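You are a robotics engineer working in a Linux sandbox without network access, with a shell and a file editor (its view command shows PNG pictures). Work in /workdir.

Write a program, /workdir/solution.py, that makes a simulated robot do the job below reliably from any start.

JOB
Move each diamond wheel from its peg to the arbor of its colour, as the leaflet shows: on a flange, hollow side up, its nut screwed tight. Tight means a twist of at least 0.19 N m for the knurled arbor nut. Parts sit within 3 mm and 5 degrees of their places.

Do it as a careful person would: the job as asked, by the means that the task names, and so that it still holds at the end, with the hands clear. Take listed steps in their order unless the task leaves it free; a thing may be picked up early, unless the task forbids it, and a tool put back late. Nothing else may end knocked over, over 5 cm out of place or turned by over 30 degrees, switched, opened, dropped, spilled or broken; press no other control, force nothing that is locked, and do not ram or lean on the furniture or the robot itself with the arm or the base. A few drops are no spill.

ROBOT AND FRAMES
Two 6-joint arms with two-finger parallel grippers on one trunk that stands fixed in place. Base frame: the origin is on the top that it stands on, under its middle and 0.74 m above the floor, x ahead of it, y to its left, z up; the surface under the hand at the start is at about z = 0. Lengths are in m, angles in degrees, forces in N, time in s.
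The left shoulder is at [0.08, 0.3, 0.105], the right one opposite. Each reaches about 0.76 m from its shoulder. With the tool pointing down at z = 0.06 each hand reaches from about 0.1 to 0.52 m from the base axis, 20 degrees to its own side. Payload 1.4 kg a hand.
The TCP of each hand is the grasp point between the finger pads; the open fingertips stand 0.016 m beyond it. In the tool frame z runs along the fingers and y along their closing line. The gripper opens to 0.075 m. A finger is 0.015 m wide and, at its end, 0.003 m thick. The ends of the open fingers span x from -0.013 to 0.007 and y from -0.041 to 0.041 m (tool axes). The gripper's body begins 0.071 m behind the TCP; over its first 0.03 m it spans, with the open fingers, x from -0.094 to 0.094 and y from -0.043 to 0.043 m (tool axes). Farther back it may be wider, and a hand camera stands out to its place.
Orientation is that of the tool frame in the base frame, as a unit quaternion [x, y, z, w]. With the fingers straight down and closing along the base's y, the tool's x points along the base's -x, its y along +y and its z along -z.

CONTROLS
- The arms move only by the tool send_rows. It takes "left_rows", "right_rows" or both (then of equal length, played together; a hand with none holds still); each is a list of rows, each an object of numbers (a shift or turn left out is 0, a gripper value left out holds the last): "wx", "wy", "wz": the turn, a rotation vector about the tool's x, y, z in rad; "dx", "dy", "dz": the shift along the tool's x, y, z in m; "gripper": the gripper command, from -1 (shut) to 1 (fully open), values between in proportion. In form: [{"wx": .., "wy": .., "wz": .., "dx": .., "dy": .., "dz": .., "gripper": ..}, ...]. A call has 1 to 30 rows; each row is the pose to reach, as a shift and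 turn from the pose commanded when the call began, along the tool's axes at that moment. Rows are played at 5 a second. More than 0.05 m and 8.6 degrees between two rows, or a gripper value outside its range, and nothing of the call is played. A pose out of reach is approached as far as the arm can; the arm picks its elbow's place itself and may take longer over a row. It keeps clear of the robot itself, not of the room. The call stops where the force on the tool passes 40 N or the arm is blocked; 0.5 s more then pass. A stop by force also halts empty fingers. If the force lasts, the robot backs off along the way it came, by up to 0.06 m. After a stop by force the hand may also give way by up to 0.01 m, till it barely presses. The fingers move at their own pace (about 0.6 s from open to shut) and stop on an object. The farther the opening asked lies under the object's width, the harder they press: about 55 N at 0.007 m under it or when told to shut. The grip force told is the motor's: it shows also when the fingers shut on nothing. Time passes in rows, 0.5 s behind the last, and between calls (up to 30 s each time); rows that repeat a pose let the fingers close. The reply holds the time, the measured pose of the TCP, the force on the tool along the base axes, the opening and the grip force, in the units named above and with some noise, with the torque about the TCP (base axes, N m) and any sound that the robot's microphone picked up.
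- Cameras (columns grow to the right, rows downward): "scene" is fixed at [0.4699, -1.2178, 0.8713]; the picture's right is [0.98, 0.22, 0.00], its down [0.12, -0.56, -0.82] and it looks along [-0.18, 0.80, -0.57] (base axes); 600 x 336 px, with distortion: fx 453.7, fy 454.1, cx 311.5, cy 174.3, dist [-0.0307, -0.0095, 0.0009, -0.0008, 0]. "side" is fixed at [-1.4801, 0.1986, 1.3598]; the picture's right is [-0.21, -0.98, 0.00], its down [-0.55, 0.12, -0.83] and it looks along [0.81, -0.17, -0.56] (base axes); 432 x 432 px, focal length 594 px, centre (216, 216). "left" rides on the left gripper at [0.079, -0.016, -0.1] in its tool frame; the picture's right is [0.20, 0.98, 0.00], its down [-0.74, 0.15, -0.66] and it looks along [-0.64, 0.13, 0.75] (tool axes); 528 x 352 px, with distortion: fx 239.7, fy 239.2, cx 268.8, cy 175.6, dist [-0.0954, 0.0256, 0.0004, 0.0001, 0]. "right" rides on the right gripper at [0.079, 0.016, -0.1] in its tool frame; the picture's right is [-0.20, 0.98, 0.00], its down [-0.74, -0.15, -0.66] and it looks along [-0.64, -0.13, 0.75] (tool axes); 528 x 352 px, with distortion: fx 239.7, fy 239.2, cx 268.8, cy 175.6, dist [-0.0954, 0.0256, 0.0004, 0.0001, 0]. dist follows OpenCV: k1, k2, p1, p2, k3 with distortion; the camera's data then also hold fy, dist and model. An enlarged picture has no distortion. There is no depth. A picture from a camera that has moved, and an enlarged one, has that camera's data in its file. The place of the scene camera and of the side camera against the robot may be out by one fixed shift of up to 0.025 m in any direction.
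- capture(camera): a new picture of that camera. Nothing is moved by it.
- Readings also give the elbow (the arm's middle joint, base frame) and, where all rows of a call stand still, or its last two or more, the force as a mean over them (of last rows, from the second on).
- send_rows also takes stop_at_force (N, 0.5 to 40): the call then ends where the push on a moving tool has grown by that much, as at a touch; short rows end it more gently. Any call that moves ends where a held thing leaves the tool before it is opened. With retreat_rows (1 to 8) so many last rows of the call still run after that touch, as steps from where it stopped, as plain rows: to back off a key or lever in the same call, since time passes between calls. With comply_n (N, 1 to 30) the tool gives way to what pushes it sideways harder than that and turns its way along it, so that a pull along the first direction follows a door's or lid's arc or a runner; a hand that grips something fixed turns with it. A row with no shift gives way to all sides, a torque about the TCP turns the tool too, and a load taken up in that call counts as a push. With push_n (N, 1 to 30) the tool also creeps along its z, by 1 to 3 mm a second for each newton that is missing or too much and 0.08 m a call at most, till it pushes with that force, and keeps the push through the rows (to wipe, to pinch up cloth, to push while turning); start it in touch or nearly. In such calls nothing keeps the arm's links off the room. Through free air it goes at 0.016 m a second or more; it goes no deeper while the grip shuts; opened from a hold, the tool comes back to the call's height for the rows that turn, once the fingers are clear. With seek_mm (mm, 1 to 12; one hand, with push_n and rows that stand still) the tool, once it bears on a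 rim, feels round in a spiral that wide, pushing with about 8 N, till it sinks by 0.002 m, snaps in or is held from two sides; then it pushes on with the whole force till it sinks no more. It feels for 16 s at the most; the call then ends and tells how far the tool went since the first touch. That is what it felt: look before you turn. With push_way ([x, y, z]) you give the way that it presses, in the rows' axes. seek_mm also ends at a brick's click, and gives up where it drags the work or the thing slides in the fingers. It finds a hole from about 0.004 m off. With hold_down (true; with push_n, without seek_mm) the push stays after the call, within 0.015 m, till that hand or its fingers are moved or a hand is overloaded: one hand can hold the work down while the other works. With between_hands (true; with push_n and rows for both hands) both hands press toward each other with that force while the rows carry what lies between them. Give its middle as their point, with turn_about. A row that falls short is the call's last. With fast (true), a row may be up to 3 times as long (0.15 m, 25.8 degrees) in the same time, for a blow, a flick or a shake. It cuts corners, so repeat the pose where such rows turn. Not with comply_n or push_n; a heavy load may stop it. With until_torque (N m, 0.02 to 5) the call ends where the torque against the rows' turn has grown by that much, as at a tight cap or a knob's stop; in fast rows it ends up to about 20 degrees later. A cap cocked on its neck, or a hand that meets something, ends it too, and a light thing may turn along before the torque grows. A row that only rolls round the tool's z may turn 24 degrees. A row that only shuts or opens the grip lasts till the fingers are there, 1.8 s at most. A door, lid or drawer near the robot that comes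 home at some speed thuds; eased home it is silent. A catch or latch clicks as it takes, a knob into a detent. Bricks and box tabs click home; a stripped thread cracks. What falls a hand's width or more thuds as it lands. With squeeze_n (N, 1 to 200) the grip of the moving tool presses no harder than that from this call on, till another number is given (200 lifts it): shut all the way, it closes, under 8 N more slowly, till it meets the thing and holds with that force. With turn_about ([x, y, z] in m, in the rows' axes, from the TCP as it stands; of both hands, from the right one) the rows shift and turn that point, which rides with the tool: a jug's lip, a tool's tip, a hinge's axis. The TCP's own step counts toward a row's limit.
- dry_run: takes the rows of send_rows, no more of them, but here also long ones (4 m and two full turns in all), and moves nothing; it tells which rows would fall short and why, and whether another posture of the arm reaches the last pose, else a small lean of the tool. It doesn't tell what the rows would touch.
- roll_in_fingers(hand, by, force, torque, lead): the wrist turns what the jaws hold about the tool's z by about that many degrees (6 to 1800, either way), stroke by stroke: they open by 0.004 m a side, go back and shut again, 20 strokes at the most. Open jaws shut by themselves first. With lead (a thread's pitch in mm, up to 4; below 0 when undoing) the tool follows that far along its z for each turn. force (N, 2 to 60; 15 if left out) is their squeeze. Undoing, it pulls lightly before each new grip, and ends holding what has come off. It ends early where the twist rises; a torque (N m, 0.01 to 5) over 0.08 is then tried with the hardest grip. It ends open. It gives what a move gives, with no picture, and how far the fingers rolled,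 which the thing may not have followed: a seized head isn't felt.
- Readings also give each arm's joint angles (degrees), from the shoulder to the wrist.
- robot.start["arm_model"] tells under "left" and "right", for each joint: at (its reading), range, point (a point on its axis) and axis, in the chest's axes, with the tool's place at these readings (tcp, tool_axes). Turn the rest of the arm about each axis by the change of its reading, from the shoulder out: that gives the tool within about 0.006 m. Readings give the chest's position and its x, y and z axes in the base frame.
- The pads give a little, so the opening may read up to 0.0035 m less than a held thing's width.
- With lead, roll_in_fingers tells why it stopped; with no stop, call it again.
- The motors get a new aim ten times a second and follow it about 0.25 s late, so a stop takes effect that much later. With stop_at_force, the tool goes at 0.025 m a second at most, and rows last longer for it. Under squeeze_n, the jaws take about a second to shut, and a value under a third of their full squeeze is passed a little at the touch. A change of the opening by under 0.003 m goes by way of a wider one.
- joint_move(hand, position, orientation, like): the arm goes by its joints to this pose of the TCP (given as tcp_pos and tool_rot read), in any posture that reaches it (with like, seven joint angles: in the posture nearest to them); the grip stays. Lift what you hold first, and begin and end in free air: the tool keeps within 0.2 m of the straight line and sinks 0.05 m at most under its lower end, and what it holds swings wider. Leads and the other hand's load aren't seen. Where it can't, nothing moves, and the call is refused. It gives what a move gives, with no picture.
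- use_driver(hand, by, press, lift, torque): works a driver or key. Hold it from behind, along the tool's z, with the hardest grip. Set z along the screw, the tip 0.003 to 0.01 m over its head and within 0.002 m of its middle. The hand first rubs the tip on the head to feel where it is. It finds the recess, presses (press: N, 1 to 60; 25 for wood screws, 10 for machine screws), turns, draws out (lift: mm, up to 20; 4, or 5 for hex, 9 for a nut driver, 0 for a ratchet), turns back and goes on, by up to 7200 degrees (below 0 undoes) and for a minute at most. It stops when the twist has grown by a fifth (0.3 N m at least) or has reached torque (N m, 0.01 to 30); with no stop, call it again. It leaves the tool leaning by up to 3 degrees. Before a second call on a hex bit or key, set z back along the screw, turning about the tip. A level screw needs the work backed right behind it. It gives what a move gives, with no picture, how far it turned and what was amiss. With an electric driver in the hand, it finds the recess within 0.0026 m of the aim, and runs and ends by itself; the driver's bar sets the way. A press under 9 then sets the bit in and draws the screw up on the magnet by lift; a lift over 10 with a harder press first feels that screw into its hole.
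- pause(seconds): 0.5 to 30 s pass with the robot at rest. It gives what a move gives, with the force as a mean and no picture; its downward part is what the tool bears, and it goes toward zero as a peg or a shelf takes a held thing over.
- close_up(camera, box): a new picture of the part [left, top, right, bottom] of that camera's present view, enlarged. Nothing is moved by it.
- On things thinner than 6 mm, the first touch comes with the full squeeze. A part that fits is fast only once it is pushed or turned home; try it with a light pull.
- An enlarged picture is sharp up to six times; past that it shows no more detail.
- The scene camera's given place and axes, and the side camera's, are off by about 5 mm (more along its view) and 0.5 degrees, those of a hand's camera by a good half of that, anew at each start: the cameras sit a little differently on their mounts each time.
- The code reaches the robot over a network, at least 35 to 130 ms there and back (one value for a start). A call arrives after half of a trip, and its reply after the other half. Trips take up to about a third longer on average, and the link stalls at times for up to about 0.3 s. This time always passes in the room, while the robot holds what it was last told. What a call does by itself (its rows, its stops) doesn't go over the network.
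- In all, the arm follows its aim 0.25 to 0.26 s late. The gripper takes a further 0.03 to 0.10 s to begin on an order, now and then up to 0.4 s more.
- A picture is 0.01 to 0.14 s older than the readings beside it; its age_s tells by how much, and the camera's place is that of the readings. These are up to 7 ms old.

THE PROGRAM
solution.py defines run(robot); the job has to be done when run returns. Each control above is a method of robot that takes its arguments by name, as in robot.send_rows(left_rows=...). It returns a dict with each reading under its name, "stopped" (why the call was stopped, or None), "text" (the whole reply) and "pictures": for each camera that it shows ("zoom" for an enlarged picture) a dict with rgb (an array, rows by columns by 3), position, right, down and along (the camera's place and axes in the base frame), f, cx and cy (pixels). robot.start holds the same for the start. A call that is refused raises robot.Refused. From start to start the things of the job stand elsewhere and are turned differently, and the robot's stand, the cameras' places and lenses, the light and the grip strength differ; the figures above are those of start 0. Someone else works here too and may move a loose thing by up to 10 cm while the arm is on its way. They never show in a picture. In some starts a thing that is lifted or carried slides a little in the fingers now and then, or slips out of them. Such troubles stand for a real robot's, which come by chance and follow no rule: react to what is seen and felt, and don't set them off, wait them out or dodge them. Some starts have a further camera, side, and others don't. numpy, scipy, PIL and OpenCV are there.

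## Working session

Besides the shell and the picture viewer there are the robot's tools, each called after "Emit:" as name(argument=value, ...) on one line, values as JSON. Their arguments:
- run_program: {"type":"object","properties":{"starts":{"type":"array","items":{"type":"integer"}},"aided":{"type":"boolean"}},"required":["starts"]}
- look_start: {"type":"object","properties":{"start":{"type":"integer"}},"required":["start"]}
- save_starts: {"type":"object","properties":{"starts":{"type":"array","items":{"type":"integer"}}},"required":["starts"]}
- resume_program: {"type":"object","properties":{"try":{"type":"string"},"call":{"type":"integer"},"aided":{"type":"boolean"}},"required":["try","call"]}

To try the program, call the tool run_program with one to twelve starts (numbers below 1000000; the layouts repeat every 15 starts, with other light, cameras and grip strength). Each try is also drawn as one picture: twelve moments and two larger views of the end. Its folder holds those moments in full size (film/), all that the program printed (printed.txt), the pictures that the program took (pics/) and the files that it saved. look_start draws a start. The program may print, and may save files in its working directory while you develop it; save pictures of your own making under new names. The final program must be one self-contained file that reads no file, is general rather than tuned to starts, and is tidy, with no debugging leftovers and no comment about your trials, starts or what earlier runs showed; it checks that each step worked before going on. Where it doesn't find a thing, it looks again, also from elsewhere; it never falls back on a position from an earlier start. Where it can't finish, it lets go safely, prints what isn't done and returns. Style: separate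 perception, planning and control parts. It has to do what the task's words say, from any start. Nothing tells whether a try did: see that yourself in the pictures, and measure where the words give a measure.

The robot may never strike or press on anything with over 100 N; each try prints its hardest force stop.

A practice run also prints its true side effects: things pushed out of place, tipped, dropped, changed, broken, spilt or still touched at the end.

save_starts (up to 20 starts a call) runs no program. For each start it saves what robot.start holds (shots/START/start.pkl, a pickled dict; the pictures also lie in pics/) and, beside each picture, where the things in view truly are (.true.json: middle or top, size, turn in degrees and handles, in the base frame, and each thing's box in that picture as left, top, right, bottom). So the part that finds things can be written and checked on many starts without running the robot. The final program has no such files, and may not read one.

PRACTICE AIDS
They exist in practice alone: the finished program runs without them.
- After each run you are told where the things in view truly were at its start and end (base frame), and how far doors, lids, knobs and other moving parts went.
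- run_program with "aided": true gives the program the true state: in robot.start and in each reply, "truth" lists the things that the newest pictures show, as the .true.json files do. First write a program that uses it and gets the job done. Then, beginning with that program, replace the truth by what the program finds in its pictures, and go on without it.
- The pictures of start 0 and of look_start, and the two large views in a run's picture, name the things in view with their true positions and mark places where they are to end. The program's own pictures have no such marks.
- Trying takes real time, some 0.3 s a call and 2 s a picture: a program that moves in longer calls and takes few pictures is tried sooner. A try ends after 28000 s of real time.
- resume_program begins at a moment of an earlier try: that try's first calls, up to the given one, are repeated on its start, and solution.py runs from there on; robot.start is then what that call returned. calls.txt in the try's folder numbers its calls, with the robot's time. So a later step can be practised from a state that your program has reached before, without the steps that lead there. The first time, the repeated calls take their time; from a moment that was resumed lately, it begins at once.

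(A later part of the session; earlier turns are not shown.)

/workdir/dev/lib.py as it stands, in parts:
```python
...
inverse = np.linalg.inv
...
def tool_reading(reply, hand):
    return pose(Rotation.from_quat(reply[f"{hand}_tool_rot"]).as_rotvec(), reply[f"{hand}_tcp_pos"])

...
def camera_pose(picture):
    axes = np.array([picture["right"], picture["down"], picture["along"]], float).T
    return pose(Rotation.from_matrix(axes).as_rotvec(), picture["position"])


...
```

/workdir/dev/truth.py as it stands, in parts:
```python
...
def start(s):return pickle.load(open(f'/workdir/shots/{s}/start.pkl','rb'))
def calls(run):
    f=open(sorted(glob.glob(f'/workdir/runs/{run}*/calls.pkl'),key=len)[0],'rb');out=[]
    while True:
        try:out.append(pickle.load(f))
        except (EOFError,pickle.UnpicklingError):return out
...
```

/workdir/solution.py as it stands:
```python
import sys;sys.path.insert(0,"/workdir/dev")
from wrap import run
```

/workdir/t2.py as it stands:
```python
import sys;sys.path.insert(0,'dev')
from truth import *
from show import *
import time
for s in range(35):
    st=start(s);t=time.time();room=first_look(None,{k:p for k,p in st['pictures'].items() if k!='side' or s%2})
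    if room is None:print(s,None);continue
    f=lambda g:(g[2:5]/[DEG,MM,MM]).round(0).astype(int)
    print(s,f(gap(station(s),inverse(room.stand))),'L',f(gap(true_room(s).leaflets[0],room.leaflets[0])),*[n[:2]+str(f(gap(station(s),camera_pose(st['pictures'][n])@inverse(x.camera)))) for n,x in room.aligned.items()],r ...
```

```bash
cd /workdir && cat dev/wrap.py dev/ed.py dev/truth.py dev/show.py dev/base.py; cat dev/t.py; ls dev
```

```text
"""Logging wrapper round the library."""
import os,sys,time,re,traceback
import lib
from lib import *
from log import *
import truth as TR
from show import overlay
np.set_printoptions(suppress=True,linewidth=220)
G={}
def true_parts(robot):
    S=G['S'];out=[]
    for t in robot.last.get('truth',[]):
        for k in('flange','wheel','nut'):
            if k in t['name']:out.append((k,local(S,t['centre']),t.get('tilt'),t.get('yaw')))
    return out
def near_truth(part):
    ts=[t for t in true_parts(G['robot']) if t[0]==part.kind]
    if not ts or part.pose is None:return ''
    t=min(ts,key=lambda t:length(t[1]-part.middle))
    return f'true-seen {mm(t[1]-part.middle)} tilt {t[2]} yaw {t[3]}'
def wrap(cls,name,before=None,after=None):
    f=getattr(cls,name)
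    def g(*a,**k):
        t=time.process_time();b=before(*a,**k) if before else None
        r=f(*a,**k)
        if after:after(r,b,time.process_time()-t,*a,**k)
        return r
    setattr(cls,name,g)
def L(*a):
    G['t']=G['robot'].last.get('time',G.get('t',0));log(f"#{G['robot'].n} t{G['t']:.0f}",re.sub(' +',' ',' '.join(map(str,a)).replace('np.float64','').replace('array','')))
def snap(tag,room):
    sh=G['shot'];n=G['robot'].n
    cv2.imwrite(f'o/{n:04}_{tag}.jpg',np.hstack([cv2.resize(overlay(v,sh.camera,room.bodies()),(528,352)) for v in sh.views])[...,::-1])
def install():
    os.makedirs('o',exist_ok=True)
    def a_follow(r,j,t,arm,c,*a,**k):L('  mv',arm.name[0],dg(c[-1]-j).round(1),'err',dg(arm.joints-c[-1]).round(1),mm(arm.tool[:3,3]-arm.model.tool(c[-1])[:3,3]),'F',G['robot'].last[arm.name+'_force'],'tw',round(arm.twist,2),'w',mm(arm.opening))
    wrap(Arm,'follow',lambda arm,*a,**k:arm.joints,a_follow)
    wrap(Arm,'set_jaws',None,lambda r,b,t,arm,o,**k:L('  jaws',mm(o),mm(arm.opening)))
    wrap(Arm,'trim',None,lambda r,b,t,arm,p,target,*a:L(' trim',r,mm(carry(arm.tool,p)-target)))
    wrap(Mover,'route',None,lambda r,b,t,m,s,g,*a,**k:L(' route',None if r is None else len(r),dg(g).round(0),f'{t:.1f}s'))
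    wrap(Arm,'rehearse',None,lambda r,b,t,arm,c:r or L(' REHEARSAL failed',dg(arm.mover.shunned[-1]).round(0)))
    wrap(Room,'lose',lambda room,p:L(' LOSE',p,mm(p.at),sys._getframe(2).f_code.co_name,near_truth(p)))
    wrap(lib,'find_leaflet',None,lambda r,b,t,s,near,span:r is not None and abs(r-near).max()>0 and L(' leaflet',mm(r[:2,3]),dg(r[1,0])))
    wrap(Eyes,'examine',None,lambda r,b,t,*a:r[0]>.5 and L(' examined',round(r[0],2)))
    def a_look(sh,b,t,eyes,arm,focus=None):
        G['shot']=sh;g=gap(b[0],sh.camera);L(' look',arm.name[0],len(arm.model.sightings)>b[1],dg(g[:3]),mm(g[3:]),f'{t:.1f}s')
    wrap(Eyes,'look',lambda e,arm,focus=None:(arm.model.expect(arm.reading,arm.sense)[0],len(arm.model.sightings)),a_look)
    wrap(Eyes,'study_fingers',None,lambda r,b,t,e,arm:L(' fingers',r,dg(arm.model.values[6:12]),mm(arm.model.values[27:])))
    def a_fit(r,b,t,*a,**k):G['support']=r[0]
    wrap(Eyes,'best_fit',None,a_fit)
    def a_measure(r,b,t,e,arm,part):
        L('MEASURE',part,r,round(G['support'],2),mm(part.at),'moved',mm(part.at-b),'lean',dg(lean(part.pose)),'seat',part.seat,near_truth(part));snap('measure',e.room)
    wrap(Eyes,'measure',lambda e,arm,part:part.at.copy(),a_measure)
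    def a_load(r,b,t,e,arm,*a):
        part=arm.load[0];g=gap(b,arm.load[1]);L('LOAD',part,r,round(G['support'],2),mm(part.at),'slip',dg(g[:3]),mm(g[3:]),'lean',dg(lean(part.pose)),near_truth(part));snap('load',e.room)
    wrap(Eyes,'measure_load',lambda e,arm,*a:arm.load[1],a_load)
    def a_ident(r,b,t,e,shot,part,spot):
        trial=Body(part.kind,part.shape,r[1],part.colour)
        L(' ident',part,mm(spot),round(r[0],2),None if r[1] is None else (mm(trial.at),dg(lean(r[1]))),near_truth(trial),f'{t:.1f}s')
        if r[1] is not None:cv2.imwrite(f"o/{G['robot'].n:04}_ident.jpg",overlay(shot.views[-1],shot.camera,[trial])[...,::-1])
    wrap(Eyes,'identify',None,a_ident)
    def a_search(r,b,t,e,name,shot):G['shot']=shot;L('SEARCH missing',[str(p) for p in e.room.missing],f'{t:.1f}s');snap('search',e.room)
    wrap(Eyes,'search',None,a_search)
    def a_plan(r,b,t,room,arms,part,arbor):
        L('PLAN',part,mm(part.at),'->',arbor,None if r is None else (r.arm.name,round(r.cost,2),dg(r.pick.grip.tilt),mm(r.pick.opening),dg(r.pick.joints).round(0),mm(r.goal.pose[:3,3])),f'{t:.1f}s')
    wrap(lib,'plan_transfer',None,a_plan)
    for n in('take','put','thread_on','lower','screw'):
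        wrap(Skills,n,(lambda n:lambda *a,**k:L('==',n))(n))
    wrap(Skills,'test_twist',None,lambda r,b,t,*a:L('TWIST',r))
    def b_step(job,*a):
        L('STEP',*a);r=job.robot
        for o in [job,job.eyes]+job.arms:o.robot=None
        try:pickle.dump(job,open(f'o/{r.n:04}_job.pkl','wb'))
        finally:
            for o in [job,job.eyes]+job.arms:o.robot=r
    wrap(Job,'step',b_step);wrap(Job,'recover',b_step)
    def say(*a):L('PRINT',*a);G.setdefault('said',{}).setdefault(re.sub(r'Setback: |stopped in row \d+ \(\w+ hand\): |; the commanded.*|the \w+ arm was stopped: ','',a[0])[:60],[]).append(G['robot'].n)
    lib.print=say
def begin(robot):
    robot=G['robot']=Rec(robot);N=int(re.search(r'start(\d+)',os.getcwd()).group(1));G['S']=TR.station(N);G['N']=N
    install();return robot
def run(robot):
    robot=begin(robot)
    try:lib.run(robot)
    except Exception:
        L(traceback.format_exc());print(traceback.format_exc()[-900:])
    L('END');print(*[f'{k} {v[:4]}x{len(v)};' for k,v in G.get('said',{}).items()],'calls',robot.n,'real',round(time.time()-T0),'cpu',round(time.process_time()))
import glob,os
def rep(old,new,count=1):
    hits=[p for p in sorted(glob.glob('/workdir/src/*.py')) if old in open(p).read()]
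    n=sum(open(p).read().count(old) for p in hits)
    assert n==count,(n,old)
    for p in hits:
        s=open(p).read();open(p,'w').write(s.replace(old,new))
def between(a,b,new):
    hits=[p for p in sorted(glob.glob('/workdir/src/*.py')) if a in open(p).read()];assert len(hits)==1,(hits,a)
    s=open(hits[0]).read();assert s.count(a)==1,a
    i=s.index(a);j=s.index(b,i+1) if b else len(s)
    open(hits[0],'w').write(s[:i]+new+s[j:])
import atexit;atexit.register(lambda:os.system('/workdir/build.sh'))
from base import *
import json,glob
def things(s):
    d={}
    for f in [f for k in range(s%15,200,15) for f in glob.glob(f'/workdir/shots/{k}/pics/*.true.json')]:
        for t in json.load(open(f))['things']:
            if not any(t['name']==u['name'] and np.linalg.norm(np.subtract(t['centre'],u['centre']))<.005 for u in d.values()):d[(t['name'],tuple(t['centre']))]=t
    return list(d.values())
def station(s):
    tr={t['name']:t for t in things(s)};g=tr['green diamond wheel']
    return T(Rz(np.radians(round(g['yaw']/45)*45)),g['centre'][:2]+[0])@T(p=(0,-.145,0))
def start(s):return pickle.load(open(f'/workdir/shots/{s}/start.pkl','rb'))
def calls(run):
    f=open(sorted(glob.glob(f'/workdir/runs/{run}*/calls.pkl'),key=len)[0],'rb');out=[]
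    while True:
        try:out.append(pickle.load(f))
        except (EOFError,pickle.UnpicklingError):return out
def commands(C,h):
    import lib
    cmd=None;out=[]
    for n,(k,kw,r) in enumerate(C):
        if isinstance(r,str):continue
        if k=='joint_move' and kw['hand']==h:cmd=T(Ro.from_quat(kw['orientation']).as_matrix(),kw['position']);P=[cmd]
        elif k=='send_rows' and h+'_rows' in kw:P=[cmd@T(ex([w['wx'],w['wy'],w['wz']]),[w['dx'],w['dy'],w['dz']]) for w in kw[h+'_rows']];cmd=P[-1]
        else:continue
        out.append((n,r['time'],lib.solve_joints(inv(lib.FEET[h])@np.array(P)),lib.solve_joints(inv(lib.FEET[h])@readT(h,r)),readq(h,r),r))
    return out
from lib import *
from base import sheet
def overlay(view,camera,bodies,poses=None,scale=1,gamma=.7):
    im=(255*np.clip(view.rgb/255,0,1)**gamma).astype(np.uint8)
    if scale!=1:im=cv2.resize(im,None,fx=scale,fy=scale,interpolation=cv2.INTER_CUBIC)
    for c in cv2.findContours(view.blocked,cv2.RETR_LIST,cv2.CHAIN_APPROX_SIMPLE)[0]:cv2.polylines(im,[((c+.5)*scale).astype(np.int32)],True,(0,160,255))
    rows,o=visible_edges(camera[:3,3],bodies,[poses[b] if poses else b.pose for b in bodies],range(len(bodies)))
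    X=local(camera,rows[:,:3]);X=X[view.shows(X)]
    for u in (view.project(X)+.5)*scale:cv2.rectangle(im,(int(u[0]-.5),int(u[1]-.5)),(int(u[0]+.5),int(u[1]+.5)),(255,255,0),-1)
    return im
def true_room(N,loose=True):
    import truth as TR
    S=TR.station(N);room=Room(inverse(S));tr=TR.things(N)
    room.leaflet.pose=[inverse(S)@hinge(2,t['yaw']*DEG,t['centre'][:2]+[0]) for t in tr if 'magazine leaflet' in t['name']][0]
    for a,c in zip(room.arbors,(1,0,2)):a.colour=c
    for peg,c in zip(room.pegs,(2,1,0)):
        w=Body('wheel',WHEEL,shift(z=PEG_SEAT)@peg.pose,c,SEATED);w.seat=peg;room.parts.append(w)
    for t in tr:
        for k,sh in(('flange',FLANGE),('nut',NUT)):
            if loose and k in t['name']:room.parts.append(Body(k,sh,shift(*local(S,t['centre'])[:2]),None,LOOSE))
    return room
import numpy as np, cv2, pickle
from scipy.spatial.transform import Rotation as Ro
np.set_printoptions(precision=4,suppress=True,linewidth=170)
BASE={'left':np.array([0.06,0.3,0]),'right':np.array([0.06,-0.3,0])}
def Rx(a):c,s=np.cos(a),np.sin(a);return np.array([[1,0,0],[0,c,-s],[0,s,c]])
def Ry(a):c,s=np.cos(a),np.sin(a);return np.array([[c,0,s],[0,1,0],[-s,0,c]])
def Rz(a):c,s=np.cos(a),np.sin(a);return np.array([[c,-s,0],[s,c,0],[0,0,1]])
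def T(R=np.eye(3),p=(0,0,0)):
    M=np.eye(4);M[:3,:3]=R;M[:3,3]=p;return M
inv=np.linalg.inv
def rv(R):return Ro.from_matrix(R[:3,:3]).as_rotvec()
def ex(v):return Ro.from_rotvec(v).as_matrix()
LO=np.radians([-148,-88,2,-88,-88,-118]);HI=np.radians([148,118,175,88,88,118])
def frames(h,q):
    F=[T(Rz(q[0]),BASE[h])]
    F.append(F[-1]@T(Ry(q[1]),(0.02,0,0.105)))
    F.append(F[-1]@T(Ry(q[2]),(0,0,0.264)))
    F.append(F[-1]@T(Ry(q[3]),(-0.06,0,0.245)))
    F.append(F[-1]@T(Rx(q[4]),(0,0,0.074)))
    F.append(F[-1]@T(Rz(q[5])))
    F.append(F[-1]@T(p=(0.044,0,0.1663)))
    return F
def fk(h,q):return frames(h,q)[-1]
def ik(h,M):
    W=M[:3,3]-M[:3,:3]@[0.044,0,0.1663]-BASE[h]
    q0=np.arctan2(W[1],W[0]);R=Rz(-q0)@M[:3,:3];z=R[:,2]
    q4=-np.arcsin(np.clip(z[1],-1,1));pitch=np.arctan2(z[0],z[2])%(2*np.pi)
    Q=(Ry(pitch)@Rx(q4)).T@R;q5=np.arctan2(Q[1,0],Q[0,0])
    r=np.hypot(W[0],W[1])-0.02-0.074*np.sin(pitch);u=W[2]-0.105-0.074*np.cos(pitch)
    a,b=0.264,np.hypot(.06,.245)
    c=(r*r+u*u-a*a-b*b)/(2*a*b)
    if abs(c)>1:return None
    e=np.arccos(c);q1=np.arctan2(r,u)-np.arctan2(b*np.sin(e),a+b*c);q2=e+np.arctan2(.06,.245)
    return np.array([q0,q1,q2,pitch-q1-q2,q4,q5])
def ok(q,m=0):return q is not None and (q>=LO+np.radians(m)).all() and (q<=HI-np.radians(m)).all()
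def readq(h,r):
    a=np.array(r[h+'_joint angles']);q=np.array([a[0],a[1],a[3],a[4],a[5]-90,a[6]])
    if h=='left':q*=[-1,1,1,1,-1,-1]
    return np.radians(q)
def like(h,q):
    a=np.degrees(q)*([-1,1,1,1,-1,-1] if h=='left' else 1)
    return [float(x) for x in (a[0],a[1],0,a[2],a[3],a[4]+90,a[5])]
def readT(h,r):return T(Ro.from_quat(r[h+'_tool_rot']).as_matrix(),r[h+'_tcp_pos'])
def down(yaw,tilt=0,side=0):
    return Rz(yaw)@Ry(np.pi-tilt)@Rx(side)
def camT(p):return T(Ro.from_matrix(np.array([p['right'],p['down'],p['along']]).T).as_matrix(),p['position'])
def row(A,B,**k):
    D=inv(A)@B;w=rv(D)
    return dict(dx=D[0,3],dy=D[1,3],dz=D[2,3],wx=w[0],wy=w[1],wz=w[2],**k)
def jmove(robot,h,q):
    M=fk(h,q)
    return robot.joint_move(hand=h,position=M[:3,3].tolist(),orientation=Ro.from_matrix(M[:3,:3]).as_quat().tolist(),like=like(h,q))
def project(p,C,X):
    Y=(np.asarray(X)-C[:3,3])@C[:3,:3]
    x,y=Y[...,0]/Y[...,2],Y[...,1]/Y[...,2]
    if 'dist' in p:
        k1,k2,p1,p2,k3=p['dist'];r2=x*x+y*y;g=1+r2*(k1+r2*(k2+r2*k3))
        x,y=x*g+2*p1*x*y+p2*(r2+2*x*x),y*g+p1*(r2+2*y*y)+2*p2*x*y
    return np.stack([p['f']*x+p['cx']-.5,p.get('fy',p['f'])*y+p['cy']-.5],-1)
def sheet(ims,cols,name,scale=1):
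    h=max(i.shape[0] for i in ims);w=max(i.shape[1] for i in ims)
    rows=(len(ims)+cols-1)//cols
    S=np.zeros((rows*h,cols*w,3),np.uint8)
    for k,i in enumerate(ims):
        if i.ndim==2:i=np.dstack([i]*3)
        S[k//cols*h:k//cols*h+i.shape[0],k%cols*w:k%cols*w+i.shape[1]]=i
    if scale!=1:S=cv2.resize(S,None,fx=scale,fy=scale,interpolation=cv2.INTER_CUBIC if scale>1 else cv2.INTER_AREA)
    cv2.imwrite(name,S[...,::-1])
import sys,time;sys.path.insert(0,'/workdir/dev')
from lib import *
import truth as TR
from show import true_room
class R:pass
for N in map(int,sys.argv[1:]):
    r=R();r.start=TR.start(N);room=true_room(N);job=Job(r,room);t=time.time()
    a,b=job.arms
    for x,y in((a,b),(b,a)):x.mover.other_arm=y.mover.balls(y.mover.rest_posture(),y.mover.hand_balls(FULL_OPENING))
    print('==',N,a.name,np.round(a.mover.rest_posture()/DEG),np.round(b.mover.rest_posture()/DEG))
    for kind in SHAPES:
        for i in range(8):
            ch=job.choices(kind)
            if not ch:break
            part,arbor=ch[0];t=time.time();tr=plan_transfer(room,job.arms,part,arbor)
            if tr is None:print('  NONE',part,part.at,arbor);break
            print('  ',part,np.round(part.at,2)[:2],arbor if tr.goal.arbor else np.round(tr.goal.pose[:2,3],2),tr.arm.name,round(tr.cost,2),round(tr.pick.grip.tilt/DEG),round(tr.pick.opening/MM),np.round(tr.pick.joints/DEG),f'{time.time()-t:.1f}s',end=' ')
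            room.place(part,tr.goal.pose)
            if kind=='nut' and tr.goal.arbor:
                w=plan_stroke(a.mover,part,arbor);print('stroke',len(w),w and round(w[0].grip.tilt/DEG),end='')
            print()
R.pkl
V.pkl
V1.pkl
Z.pkl
__pycache__
base.py
bias.py
body.pkl
cal0.py
cal1.py
ed.py
exp1.py
fit0.py
fit1.py
fl.py
id_014_start1.pkl
id_014_start11.pkl
id_014_start12.pkl
id_014_start2.pkl
id_014_start3.pkl
id_014_start4.pkl
id_014_start7.pkl
id_014_start9.pkl
idents.py
idshow.py
idtest.py
idtest2.py
lib.py
lib014.py
log.py
maps.py
ms_014_start1.pkl
ms_014_start11.pkl
ms_014_start12.pkl
ms_014_start2.pkl
ms_014_start4.pkl
ms_014_start7.pkl
ms_014_start9.pkl
mstest.py
ortho.py
replay.py
replay2.py
ringfit.py
show.py
slips.py
t.py
t2.py
t3.py
truth.py
wrap.py
```

```bash
cd /workdir && ls runs/016_start2 runs/016_start2/film | head -40; W=200 ./lg 016_start2 80 130 'mv |look|ident'
```

```text
runs/016_start2:
calls.pkl
calls.txt
film
film.png
log.txt
o
pics
printed.txt
solution.py

runs/016_start2/film:
00_0s.png
01_40s.png
02_66s.png
03_105s.png
04_132s.png
05_186s.png
06_232s.png
07_327s.png
08_407s.png
09_569s.png
10_673s.png
11_761s.png
#80 t102  jaws 0.0 49.0
#81 t105 == put
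#81 t105  route 3 [30. 16. 91. 67. 1. -2.] 0.4s
#85 t111 LOAD flange True 0.75 [ 2. 0.1 82.3] slip [-0.35 0.2 -0. ] [-0.4 -0.4 -0.5] lean 0.84 true-seen [ 0.1 0. -0.3] tilt 1 yaw 83.0
#85 t111 == thread_on
#88 t114 LOAD flange True 0.78 [ 2.7 0.2 72.3] slip [0.61 0.1 0. ] [-0.1 -0.3 0.4] lean 0.91 true-seen [-0.5 -0.3 -0.3] tilt 1 yaw 82.0
#90 t118  trim None [-0. 0.2 0.3]
#91 t121 == lower
#93 t124  jaws 75.0 74.9
#96 t128 MEASURE flange True 0.87 [-0.4 -0.2 27.9] moved [-0.4 -0.2 -0.1] lean 0.06 seat red arbor true-seen [ 0.4 -0.4 0.1] tilt 0 yaw 82.0
#96 t128 STEP flange
#96 t128 PLAN flange [-408.1 3.5 -0. ] -> green arbor ('right', (0.72), (15.0), (75.0), ([ 93., 34., 75., 49., -3., -14.]), ([-130., 0., 28.])) 0.6s
#96 t128 == take
#97 t130  jaws 75.0 74.9
#97 t130  route 3 [ 93. 34. 75. 49. -3. -14.] 0.4s
#98 t130  REHEARSAL failed [ 93. 34. 75. 49. -3. -14.]
#98 t130 PRINT Setback: the right arm finds no free way.
#98 t130 STEP
#98 t130 STEP flange
#98 t130 PLAN flange [-408.1 3.5 -0. ] -> green arbor ('right', (0.72), (20.0), (75.0), ([ 93., 29., 83., 41., -4., -14.]), ([-130., 0., 28.])) 0.4s
#98 t130 == take
#99 t132  jaws 75.0 74.9
#99 t132  route 3 [ 93. 29. 83. 41. -4. -14.] 0.3s
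#100 t132  REHEARSAL failed [ 93. 29. 83. 41. -4. -14.]
#100 t132 PRINT Setback: the right arm finds no free way.
#100 t132 STEP
#100 t132 STEP flange
#100 t132 PLAN flange [-408.1 3.5 -0. ] -> green arbor ('right', (1.01), (25.0), (75.0), ([ 91., 25., 90., 34., -8., -22.]), ([-130., 0., 28.])) 0.6s
#100 t132 == take
#101 t134  jaws 75.0 74.9
#101 t134  route 3 [ 91. 25. 90. 34. -8. -22.] 0.3s
#102 t134  REHEARSAL failed [ 91. 25. 90. 34. -8. -22.]
#102 t134 PRINT Setback: the right arm finds no free way.
#102 t134 STEP
#102 t134 STEP flange
#102 t134 PLAN flange [-408.1 3.5 -0. ] -> green arbor ('right', (1.17), (15.0), (75.0), ([ 93., 35., 73., 52., -8., -36.]), ([-130., 0., 28.])) 0.5s
#102 t134 == take
#103 t136  jaws 75.0 74.9
#103 t136  route 3 [ 93. 35. 73. 52. -8. -36.] 0.4s
#104 t136  REHEARSAL failed [ 93. 35. 73. 52. -8. -36.]
#104 t136 PRINT Setback: the right arm finds no free way.
#104 t136 STEP
#104 t136 STEP flange
#104 t136 PLAN flange [-408.1 3.5 -0. ] -> green arbor ('right', (1.27), (20.0), (75.0), ([ 92., 31., 80., 45., -11., -37.]), ([-130., 0., 28.])) 0.5s
#104 t136 == take
#105 t137  jaws 75.0 74.9
#105 t137  route 3 [ 92. 31. 80. 45. -11. -37.] 0.3s
#106 t137  REHEARSAL failed [ 92. 31. 80. 45. -11. -37.]
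#106 t137 PRINT Setback: the right arm finds no free way.
#106 t137 STEP
#106 t137 STEP flange
#106 t137 PLAN flange [-408.1 3.5 -0. ] -> green arbor ('right', (1.34), (30.0), (75.0), ([ 91., 21., 97., 26., -10., -22.]), ([-130., 0., 28.])) 0.5s
#106 t137 == take
#107 t139  jaws 75.0 74.9
#107 t139  route 3 [ 91. 21. 97. 26. -10. -22.] 0.3s
#108 t139  REHEARSAL failed [ 91. 22. 98. 24. -10. -22.]
#108 t139 PRINT Setback: the right arm finds no free way.
#108 t139 STEP
#108 t139 STEP flange
#108 t139 PLAN flange [-408.1 3.5 -0. ] -> green arbor ('right', (1.43), (25.0), (75.0), ([ 90., 27., 87., 38., -14., -37.]), ([-130., 0., 28.])) 0.6s
#108 t139 == take
#109 t141  jaws 75.0 74.9
#109 t141  route 3 [ 90. 27. 87. 38. -14. -37.] 0.4s
#110 t141  REHEARSAL failed [ 90. 27. 87. 38. -14. -37.]
#110 t141 PRINT Setback: the right arm finds no free way.
#110 t141 STEP
#110 t141 STEP flange
#110 t141 PLAN flange [-408.1 3.5 -0. ] -> green arbor ('right', (1.54), (10.0), (75.0), ([ 94., 40., 65., 62., -8., -58.]), ([-130., 0., 28.])) 0.6s
#110 t141 == take
#111 t143  jaws 75.0 74.9
#111 t143  route None [ 94. 40. 65. 62. -8. -58.] 2.8s
#111 t143 PRINT Setback: the right arm finds no free way.
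#111 t143 STEP
#111 t143 STEP flange
#111 t143 PLAN flange [-408.1 3.5 -0. ] -> green arbor ('right', (1.56), (10.0), (75.0), ([92., 40., 65., 63., 9., 59.]), ([-130., 0., 28.])) 0.7s
#111 t143 == take
#112 t148  jaws 75.0 74.9
#112 t148  route 3 [92. 40. 65. 63. 9. 59.] 0.4s
#113 t148  REHEARSAL failed [92. 40. 65. 63. 9. 59.]
#113 t148 PRINT Setback: the right arm finds no free way.
#113 t148 STEP
#113 t148 STEP flange
#113 t148 PLAN flange [-408.1 3.5 -0. ] -> green arbor ('right', (1.49), (0.0), (66.2), ([ 88., 36., 74., 64., 0., 108.]), ([-130., 0., 28.])) 0.8s
#113 t148 == take
#114 t150  jaws 66.2 65.9
#114 t150  route 3 [ 88. 36. 74. 64. 0. 108.] 0.6s
#115 t150  REHEARSAL failed [ 88. 36. 74. 64. 0. 108.]
#115 t150 PRINT Setback: the right arm finds no free way.
#115 t150 STEP
#115 t150 STEP flange
#115 t150 PLAN flange [-408.1 3.5 -0. ] -> green arbor ('right', (1.49), (0.0), (66.2), ([ 99., 41., 64., 68., 0., -84.]), ([-130., 0., 28.])) 0.7s
#115 t150 == take
#116 t153  jaws 66.2 65.9
#116 t153  route 3 [ 99. 41. 64. 68. 0. -84.] 0.5s
#117 t153  REHEARSAL failed [ 99. 41. 64. 68. 0. -84.]
#117 t153 PRINT Setback: the right arm finds no free way.
#117 t153 STEP
#117 t153 STEP flange
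#117 t153 PLAN flange [-408.1 3.5 -0. ] -> green arbor ('right', (1.55), (-5.0), (66.2), ([ 86., 34., 77., 60., -4., 106.]), ([-130., 0., 28.])) 0.6s
#117 t153 == take
#118 t155  jaws 66.2 65.9
#118 t155  route 3 [ 86. 34. 77. 60. -4. 106.] 0.6s
#119 t155  REHEARSAL failed [ 86. 34. 77. 60. -4. 106.]
#119 t155 PRINT Setback: the right arm finds no free way.
#119 t155 STEP
#119 t155 STEP flange
#119 t155 PLAN flange [-408.1 3.5 -0. ] -> green arbor ('right', (1.5), (0.0), (66.2), ([87., 40., 66., 67., 0., 85.]), ([-130., 0., 28.])) 0.7s
#119 t155 == take
#120 t157  jaws 66.2 65.9
#120 t157  route 3 [87. 40. 66. 67. 0. 85.] 0.6s
#121 t157  REHEARSAL failed [87. 40. 66. 67. 0. 85.]
#121 t157 PRINT Setback: the right arm finds no free way.
#121 t157 STEP
#121 t157 STEP flange
#121 t157 PLAN flange [-408.1 3.5 -0. ] -> green arbor ('right', (1.57), (5.0), (75.0), ([ 96., 43., 60., 67., -4., -64.]), ([-130., 0., 28.])) 0.6s
#121 t157 == take
#122 t160  jaws 75.0 74.9
#122 t160  route None [ 96. 43. 60. 67. -4. -64.] 2.6s
#122 t160 PRINT Setback: the right arm finds no free way.
#122 t160 STEP
#122 t160 STEP flange
#122 t160 PLAN flange [-408.1 3.5 -0. ] -> green arbor ('right', (1.66), (-10.0), (66.2), ([ 84., 33., 81., 57., -9., 104.]), ([-130., 0., 28.])) 0.7s
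#122 t160 == take
#123 t164  jaws 66.2 65.9
#123 t164  route 3 [ 84. 33. 81. 57. -9. 104.] 0.7s
#124 t164  REHEARSAL failed [ 84. 33. 81. 57. -9. 104.]
#124 t164 PRINT Setback: the right arm finds no free way.
#124 t164 STEP
#124 t164 STEP flange
#124 t164 PLAN flange [-408.1 3.5 -0. ] -> green arbor ('right', (1.66), (15.0), (66.2), ([ 93., 37., 70., 57., -12., -59.]), ([-130., 0., 28.])) 0.6s
#124 t164 == take
#125 t167  jaws 66.2 65.9
#125 t167  route 3 [ 93. 37. 70. 57. -12. -59.] 0.6s
#126 t167  REHEARSAL failed [ 93. 37. 72. 56. -12. -59.]
#126 t167 PRINT Setback: the right arm finds no free way.
#126 t167 STEP
#126 t167 STEP flange
#126 t167 PLAN flange [-408.1 3.5 -0. ] -> green arbor ('right', (1.68), (15.0), (75.0), ([93., 37., 69., 60., 14., 60.]), ([-130., 0., 28.])) 0.5s
#126 t167 == take
#127 t169  jaws 75.0 74.9
#127 t169  route None [93. 37. 69. 60. 14. 60.] 1.8s
#127 t169 PRINT Setback: the right arm finds no free way.
#127 t169 STEP
#127 t169 STEP flange
#127 t169 PLAN flange [-408.1 3.5 -0. ] -> green arbor ('right', (1.7), (20.0), (75.0), ([ 91., 33., 77., 50., -15., -52.]), ([-130., 0., 28.])) 0.5s
#127 t169 == take
#128 t172  jaws 75.0 74.9
#128 t172  route 3 [ 91. 33. 77. 50. -15. -52.] 0.5s
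#129 t172  REHEARSAL failed [ 91. 33. 77. 50. -15. -52.]
#129 t172 PRINT Setback: the right arm finds no free way.
#129 t172 STEP
#129 t172 STEP flange
#129 t172 PLAN flange [-408.1 3.5 -0. ] -> green arbor ('right', (1.6), (5.0), (75.0), ([89., 41., 64., 67., 5., 79.]), ([-130., 0., 28.])) 0.5s
#129 t172 == take
#130 t174  jaws 75.0 74.9
#130 t174  route 3 [89. 41. 64. 67. 5. 79.] 0.5s
```

```bash
cd /workdir/dev && cat t2.py; cat > dr.py <<'E'
import sys
from truth import *
import lib,re
from collections import Counter
for run in sys.argv[1:]:
    C=calls(run);cn=Counter()
    for n,(k,kw,r) in enumerate(C):
        if k=='dry_run' and 'meet' in r['text']:
            t=re.sub(r'[-\d.]+','N',r['text'])
            if not cn[t]:print(run,n,r['text'][:700])
            cn[t]+=1
E
python dr.py 016_start2 016_start11 016_start1 016_start8
```

```text
from lib import *
import pickle,re,truth as TR
np.set_printoptions(suppress=True,linewidth=200,precision=3)
out,other=pickle.load(open('../runs/015_start2/dry.pkl','rb'))
free=[];hit=[];oth=[]
for qs,t in out:
    m2=re.search(r"row (\d+)",t);k=int(m2.group(1))-1 if m2 else 30
    if k>3:free+=list(qs[max(2,k-2):k])
    if k>3 and "body" in t:hit.append((qs[k]+qs[k-1])/2)
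    if k>3 and "other arm" in t:oth.append((qs[k]+qs[k-1])/2)
free=np.array(free);hit=np.array(hit);oth=np.array(oth)
class R:start=TR.start(2)
room=Room(np.eye(4));arm=Arm(R,'right',room);arm.model.values[:]=0;b=Arm(R,'left',room);b.reading=other
hand=arm.mover.hand_balls(.075)
H,r=arm.mover.balls(hit,hand);O,_=arm.mover.balls(oth,hand);c,s=b.balls()
def parts(P):
    foot=np.stack([P[...,0]-.06,P[...,1]-.3,P[...,2]],-1)
    return np.array([rod_distance(P,np.array(a),np.array(b),rr) for a,b,rr in POLE]+[corner_distance(abs(foot)-(.04,.102,.012)),rod_distance(foot,0*UP,.1*UP,.055)]+[(length(P[...,None,:]-c)-s).min(-1)])-r
for nm,P in(('body',H),('other',O)):
    D=parts(P);w=D.min(2).argmin(0);print(nm)
    for k in range(5):
        if (w==k).any():
            print(k,(w==k).sum(),np.percentile(D[k,w==k].min(1),[0,10,50,90,100]))
            for i in np.flatnonzero(w==k)[np.argsort(-D[k,w==k].min(1))[:4]]:j=D[k,i].argmin();print('    ',j,P[i,j],r[j],D[:,i].min(1),((hit if nm=='body' else oth)[i]/DEG).round())
print(other/DEG,len(r))
016_start2 98 right hand would fall short: row 27, 28, 29, 30 (row 27: the arm would meet the robot's body; short by 0.009 m and 1.0 degrees; no clear posture reaches the last pose from here)
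016_start2 108 right hand would fall short: row 28, 29, 30 (row 28: the arm would meet the robot's body; short by 0.009 m and 0.0 degrees; no clear posture reaches the last pose from here)
016_start2 133 right hand would fall short: row 26, 27, 28, 29, 30 (row 26: the arm would meet the robot's body; short by 0.019 m and 4.0 degrees; no clear posture reaches the last pose from here)
016_start11 96 right hand would fall short: row 21, 22, 23, 24, 25 (row 21: the arm would meet the robot's body; short by 0.005 m and 1.0 degrees; no clear posture reaches the last pose from here)
016_start11 98 right hand would fall short: row 21, 22, 23, 24, 25 (row 21: the arm would meet the robot's body; short by 0.003 m and 0.0 degrees; no clear posture reaches the last pose from here; it does with the tool turned by [14.0, -4.0, -5.0] degrees about the base axes)
016_start11 100 right hand would fall short: row 22, 23, 24 (row 22: the arm would meet the robot's body; short by 0.008 m and 0.0 degrees; no clear posture reaches the last pose from here; it does with the tool turned by [28.0, 10.0, 1.0] degrees about the base axes)
016_start11 104 right hand would fall short: row 21, 22, 23, 24 (row 21: the arm would meet the robot's body; short by 0.009 m and 0.0 degrees; no clear posture reaches the last pose from here; it does with the tool turned by [6.0, -11.0, -8.0] degrees about the base axes)
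016_start11 111 right hand would fall short: row 27, 28, 29, 30 (row 27: the arm would meet the robot's body; short by 0.012 m and 1.0 degrees; no clear posture reaches the last pose from here)
016_start11 113 right hand would fall short: row 29, 30 (row 29: the arm would meet the robot's body; short by 0.02 m and 2.0 degrees; no clear posture reaches the last pose from here)
016_start11 119 right hand would fall short: row 28, 29, 30 (row 28: the arm would meet the robot's body; short by 0.009 m and 1.0 degrees; no clear posture reaches the last pose from here)
016_start11 124 right hand would fall short: row 28, 29, 30 (row 28: the arm would meet the robot's body; short by 0.016 m and 5.0 degrees; another posture of the arm reaches the last pose)
016_start11 155 right hand would fall short: row 30 (row 30: the arm would meet the robot's body; short by 0.011 m and 0.0 degrees; no clear posture reaches the last pose from here; it does with the tool turned by [13.0, 7.0, -1.0] degrees about the base axes)
016_start11 171 right hand would fall short: row 29, 30 (row 29: the arm would meet the robot's body; short by 0.016 m and 0.0 degrees; no clear posture reaches the last pose from here; it does with the tool turned by [27.0, 9.0, 10.0] degrees about the base axes)
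016_start1 56 right hand would fall short: row 12, 13, 14, 15, 16 (row 12: the arm would meet the robot's body; short by 0.01 m and 3.0 degrees; no clear posture reaches the last pose from here)
016_start1 145 right hand would fall short: row 27, 28, 29, 30 (row 27: the arm would meet the robot's body; short by 0.008 m and 1.0 degrees; no clear posture reaches the last pose from here)
016_start1 147 right hand would fall short: row 27, 28, 29, 30 (row 27: the arm would meet the robot's body; short by 0.006 m and 1.0 degrees; no clear posture reaches the last pose from here; it does with the tool turned by [5.0, 29.0, -8.0] degrees about the base axes)
016_start1 149 right hand would fall short: row 28, 29, 30 (row 28: the arm would meet the robot's body; short by 0.019 m and 2.0 degrees; no clear posture reaches the last pose from here)
016_start1 155 right hand would fall short: row 29, 30 (row 29: the arm would meet the robot's body; short by 0.026 m and 4.0 degrees; no clear posture reaches the last pose from here)
016_start1 179 right hand would fall short: row 28, 29, 30 (row 28: the arm would meet the robot's body; short by 0.007 m and 1.0 degrees; no clear posture reaches the last pose from here; it does with the tool turned by [2.0, 14.0, -5.0] degrees about the base axes)
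016_start1 185 right hand would fall short: row 29, 30 (row 29: the arm would meet the robot's body; short by 0.008 m and 2.0 degrees; another posture of the arm reaches the last pose)
016_start1 191 right hand would fall short: row 27, 28, 29, 30 (row 27: the arm would meet the robot's body; short by 0.004 m and 1.0 degrees; another posture of the arm reaches the last pose)
016_start8 109 right hand would fall short: row 30 (row 30: the arm would meet the robot's body; short by 0.01 m and 0.0 degrees; no clear posture reaches the last pose from here; it does with the tool turned by [6.0, 14.0, 1.0] degrees about the base axes)
```

View /workdir/runs/016_start2/film.png

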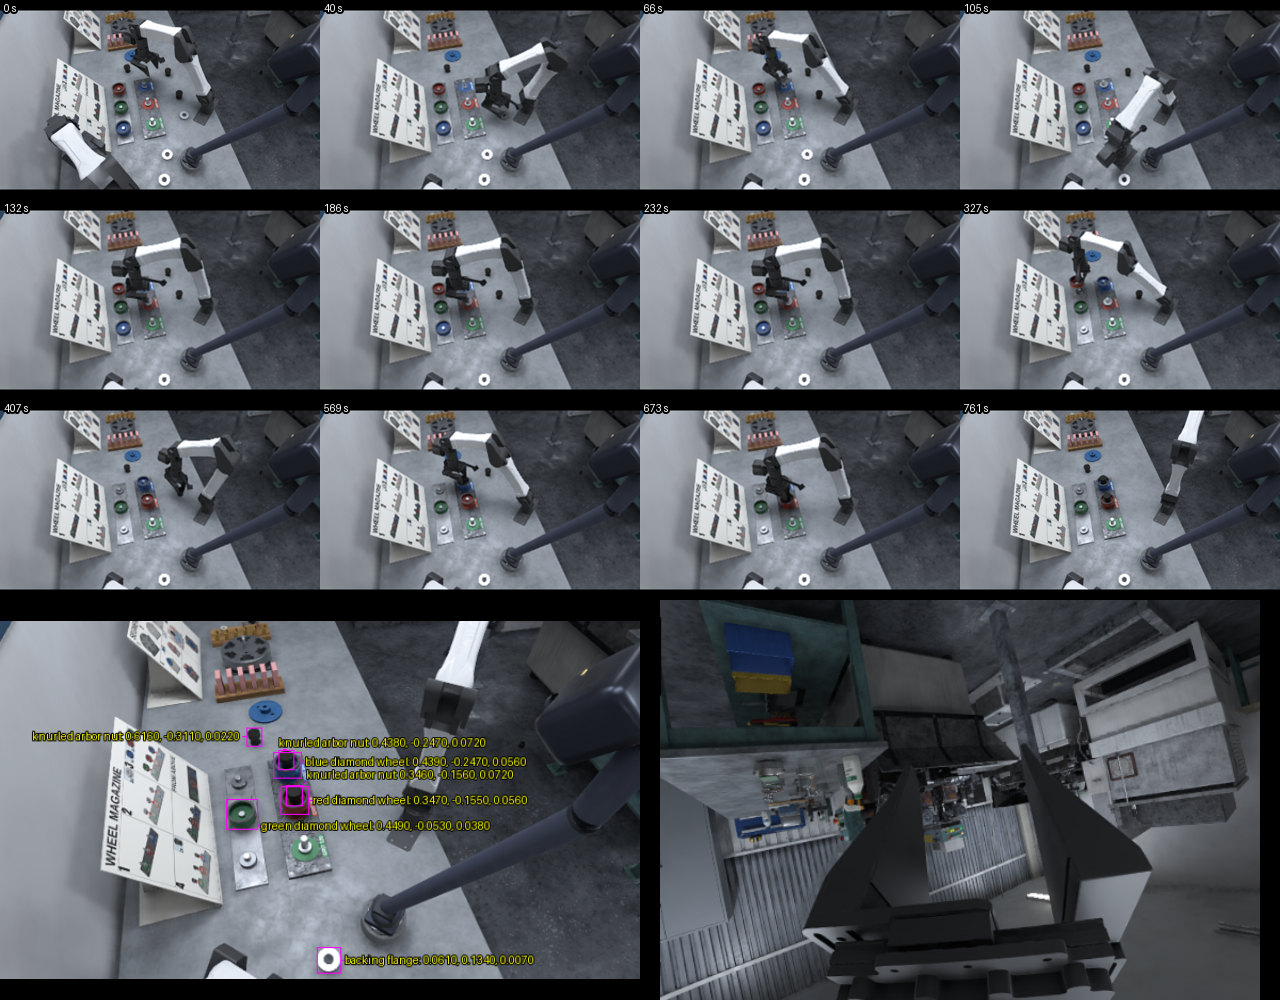

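```bash
cd /workdir/dev && cat ../runs/015_start2/solution.py | head -80; python t2.py
```

```text
import sys;sys.path.insert(0,'/workdir/dev')
from wrap import *
def run(robot):
    room=first_look(robot.start['pictures']);job=Job(robot,room)
    a,b=job.arms
    b.mover.other_arm=a.balls();b.travel_to(b.mover.rest_posture());a.mover.other_arm=b.balls()
    a.travel_to(np.array([55,20,75,75,0,0])*DEG);a.relax()
    T0=FEET[a.name]@link_poses(a.command)[-1];rng=np.random.default_rng(0);out=[];t=time.time()
    while time.time()-t<240:
        q=rng.uniform((60,-25,30,20,-25,-110),(60,65,145,85,25,110))*DEG
        if rng.random()<.6:q[3]=np.pi-q[1]-q[2];q[4]=0
        T=link_poses(q)[-1]
        if joint_room(q)<0 or not 0<T[2,3]<.3 or T[2,2]>-.5:continue
        qs=np.vstack([np.linspace(a.command,q,4)[1:],[q+np.eye(6)[0]*k*2*DEG for k in range(1,28)]])
        mv=gap(np.eye(4),inverse(T0)@FEET[a.name]@link_poses(qs)[-1])
        try:r=robot.dry_run(**{a.name+'_rows':[dict(zip(("wx","wy","wz","dx","dy","dz"),m.tolist())) for m in mv]})
        except robot.Refused as e:r={'text':'REF '+str(e)}
        out.append((qs,r['text']))
    pickle.dump((out,b.reading),open('dry.pkl','wb'));print(len(out),list(r),out[0][1][:500])
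body
0 78 [-0.017  0.     0.017  0.028  0.106]
     27 [ 0.089 -0.113  0.115] 0.018000000000000002 [0.106 0.117 0.303 0.332 0.264] [ 63. -23. 138.  65.   0.  51.]
     9 [ 0.137 -0.075  0.03 ] 0.048 [0.088 0.113 0.225 0.257 0.224] [ 71.  28. 137.  69.  21.  36.]
     46 [ 0.051 -0.096  0.122] 0.033 [0.058 0.074 0.272 0.287 0.223] [ 87. -20. 143.  57.   0. -79.]
     25 [ 0.054 -0.03   0.096] 0.018000000000000002 [0.03  0.051 0.191 0.192 0.135] [ 81.   5. 119.  56.   0. -32.]
1 119 [-0.019 -0.008  0.009  0.022  0.04 ]
     48 [0.041 0.018 0.179] 0.033 [0.044 0.04  0.15  0.146 0.056] [ 87.  15.  97.  68.   0. -68.]
     48 [ 0.034 -0.012  0.199] 0.033 [0.051 0.038 0.219 0.213 0.097] [ 87.   2. 107.  71.   0. -30.]
     48 [ 0.015 -0.011  0.261] 0.033 [0.085 0.033 0.262 0.237 0.072] [ 91.   2.  93.  85.   0. -26.]
     46 [ 0.011 -0.026  0.252] 0.033 [0.081 0.03  0.23  0.236 0.095] [  93.   -4.  101.   83.    0. -108.]
2 14 [-0.004  0.001  0.011  0.024  0.029]
     11 [0.102 0.211 0.043] 0.0022 [0.086 0.098 0.029 0.041 0.071] [ 71.  35.  88.  34. -24.  54.]
     21 [0.071 0.167 0.023] 0.0075 [0.042 0.064 0.025 0.055 0.029] [ 85.  35.  86.  59.   0. 108.]
     25 [0.058 0.169 0.04 ] 0.018000000000000002 [0.023 0.034 0.022 0.037 0.036] [ 83.  42.  82.  61. -25.  58.]
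     11 [0.097 0.199 0.036] 0.0022 [0.106 0.11  0.022 0.024 0.03 ] [79. 59. 33. 88.  0. 51.]
3 4 [0.008 0.008 0.01  0.014 0.015]
     25 [0.115 0.231 0.088] 0.018000000000000002 [0.16  0.141 0.019 0.015 0.031] [ 75.  48.  66.  39. -21. -30.]
     48 [0.126 0.226 0.104] 0.033 [0.113 0.106 0.019 0.011 0.025] [79. 64. 32. 83.  0. -9.]
     22 [0.115 0.252 0.118] 0.012 [0.088 0.101 0.044 0.008 0.011] [81. 45. 56. 57.  4. 29.]
     46 [0.147 0.261 0.103] 0.033 [0.142 0.118 0.031 0.008 0.025] [ 79.  54.  57.  48.   1. -85.]
4 21 [-0.013 -0.003  0.006  0.018  0.025]
     9 [0.1   0.162 0.189] 0.048 [0.028 0.05  0.074 0.066 0.025] [ 85.  36.  79.  75. -14. -53.]
     9 [0.04  0.089 0.325] 0.048 [0.071 0.022 0.201 0.173 0.022] [ 93.  14.  81.  85.   0. -53.]
     9 [0.141 0.214 0.176] 0.048 [0.093 0.113 0.043 0.035 0.018] [ 81.  48.  63.  69.   0. -13.]
     30 [0.008 0.143 0.307] 0.0022 [0.146 0.014 0.246 0.189 0.014] [ 97. -13. 105.  32. -13. -94.]
other
3 5 [-0.006 -0.002  0.007  0.01   0.013]
     48 [0.148 0.279 0.143] 0.033 [0.124 0.116 0.087 0.013 0.022] [ 77.  62.  34.  39. -10. -79.]
     48 [0.15  0.302 0.132] 0.033 [0.121 0.115 0.081 0.007 0.029] [ 77.  63.  39.  22. -14. -80.]
     25 [0.13  0.263 0.113] 0.018000000000000002 [0.128 0.118 0.045 0.007 0.018] [ 77.  61.  32.  65.  -4. -17.]
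     24 [0.118 0.262 0.109] 0.012 [0.13  0.13  0.055 0.003 0.019] [77. 51. 49. 48. -6. 17.]
4 147 [-0.029 -0.017 -0.002  0.024  0.048]
     46 [0.078 0.085 0.375] 0.033 [0.195 0.113 0.245 0.184 0.048] [ 81.   0.  86.  46. -12. -94.]
     46 [0.077 0.093 0.365] 0.033 [0.146 0.08  0.235 0.164 0.044] [ 83.   3.  82.  57. -22. -56.]
     43 [0.094 0.158 0.341] 0.018000000000000002 [0.19  0.127 0.213 0.143 0.034] [ 79.   8.  82.  44. -20. -94.]
     25 [0.04  0.107 0.352] 0.018000000000000002 [0.152 0.037 0.273 0.223 0.03 ] [ 85.  14.  58.  84. -13.  35.]
[ 60.236 -30.321  74.33   80.432  -0.621   0.302] 57
```

```bash
cd /workdir/dev && cat > t3.py <<'E'
from lib import *
import truth as TR
np.set_printoptions(suppress=True,linewidth=200,precision=3)
for N in range(0,16):
    s=TR.start(N);m=inverse(tool_reading(s,'right'))@camera_pose(s['pictures']['right']);m2=inverse(tool_reading(s,'left'))@camera_pose(s['pictures']['left']);print(N,m[:3,3],m[:3,2],m2[:3,3],round(s['pictures']['right']['f']))
E
python t3.py; python - <<'E'
import cv2,numpy as np
ims=[cv2.imread(f'/workdir/runs/016_start2/film/{n}.png') for n in('01_40s','03_105s','04_132s','08_407s')]
print(ims[0].shape)
E
ls ../runs/016_start2/pics | grep -E 'scene|side' | head; ls ../shots/*/pics/*scene.png | wc -l
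```

```text
0 [ 0.078  0.016 -0.1  ] [-0.642 -0.132  0.755] [ 0.078 -0.016 -0.101] 240
1 [ 0.079  0.016 -0.1  ] [-0.643 -0.133  0.754] [ 0.079 -0.016 -0.101] 240
2 [ 0.078  0.017 -0.1  ] [-0.643 -0.134  0.754] [ 0.079 -0.016 -0.101] 240
3 [ 0.078  0.016 -0.1  ] [-0.642 -0.133  0.755] [ 0.078 -0.016 -0.1  ] 240
4 [ 0.078  0.016 -0.1  ] [-0.643 -0.134  0.754] [ 0.079 -0.016 -0.101] 240
5 [ 0.079  0.016 -0.099] [-0.644 -0.135  0.753] [ 0.078 -0.016 -0.101] 240
6 [ 0.079  0.017 -0.1  ] [-0.642 -0.131  0.755] [ 0.079 -0.017 -0.101] 240
7 [ 0.079  0.017 -0.1  ] [-0.644 -0.132  0.753] [ 0.079 -0.016 -0.101] 240
8 [ 0.078  0.017 -0.1  ] [-0.641 -0.133  0.756] [ 0.078 -0.016 -0.101] 240
9 [ 0.08   0.016 -0.099] [-0.645 -0.133  0.752] [ 0.078 -0.017 -0.101] 240
10 [ 0.078  0.015 -0.1  ] [-0.643 -0.133  0.754] [ 0.079 -0.016 -0.101] 240
11 [ 0.079  0.017 -0.1  ] [-0.644 -0.131  0.754] [ 0.079 -0.016 -0.1  ] 240
12 [ 0.08   0.016 -0.1  ] [-0.644 -0.136  0.753] [ 0.079 -0.017 -0.101] 240
13 [ 0.078  0.016 -0.1  ] [-0.642 -0.135  0.755] [ 0.079 -0.016 -0.101] 240
14 [ 0.079  0.016 -0.1  ] [-0.642 -0.134  0.755] [ 0.078 -0.016 -0.101] 240
15 [ 0.078  0.016 -0.1  ] [-0.643 -0.131  0.755] [ 0.078 -0.017 -0.101] 240
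(400, 640, 3)
000_scene.json
000_scene.png
000_side.json
000_side.png
001_scene.json
001_scene.png
018_side.json
018_side.png
35
```

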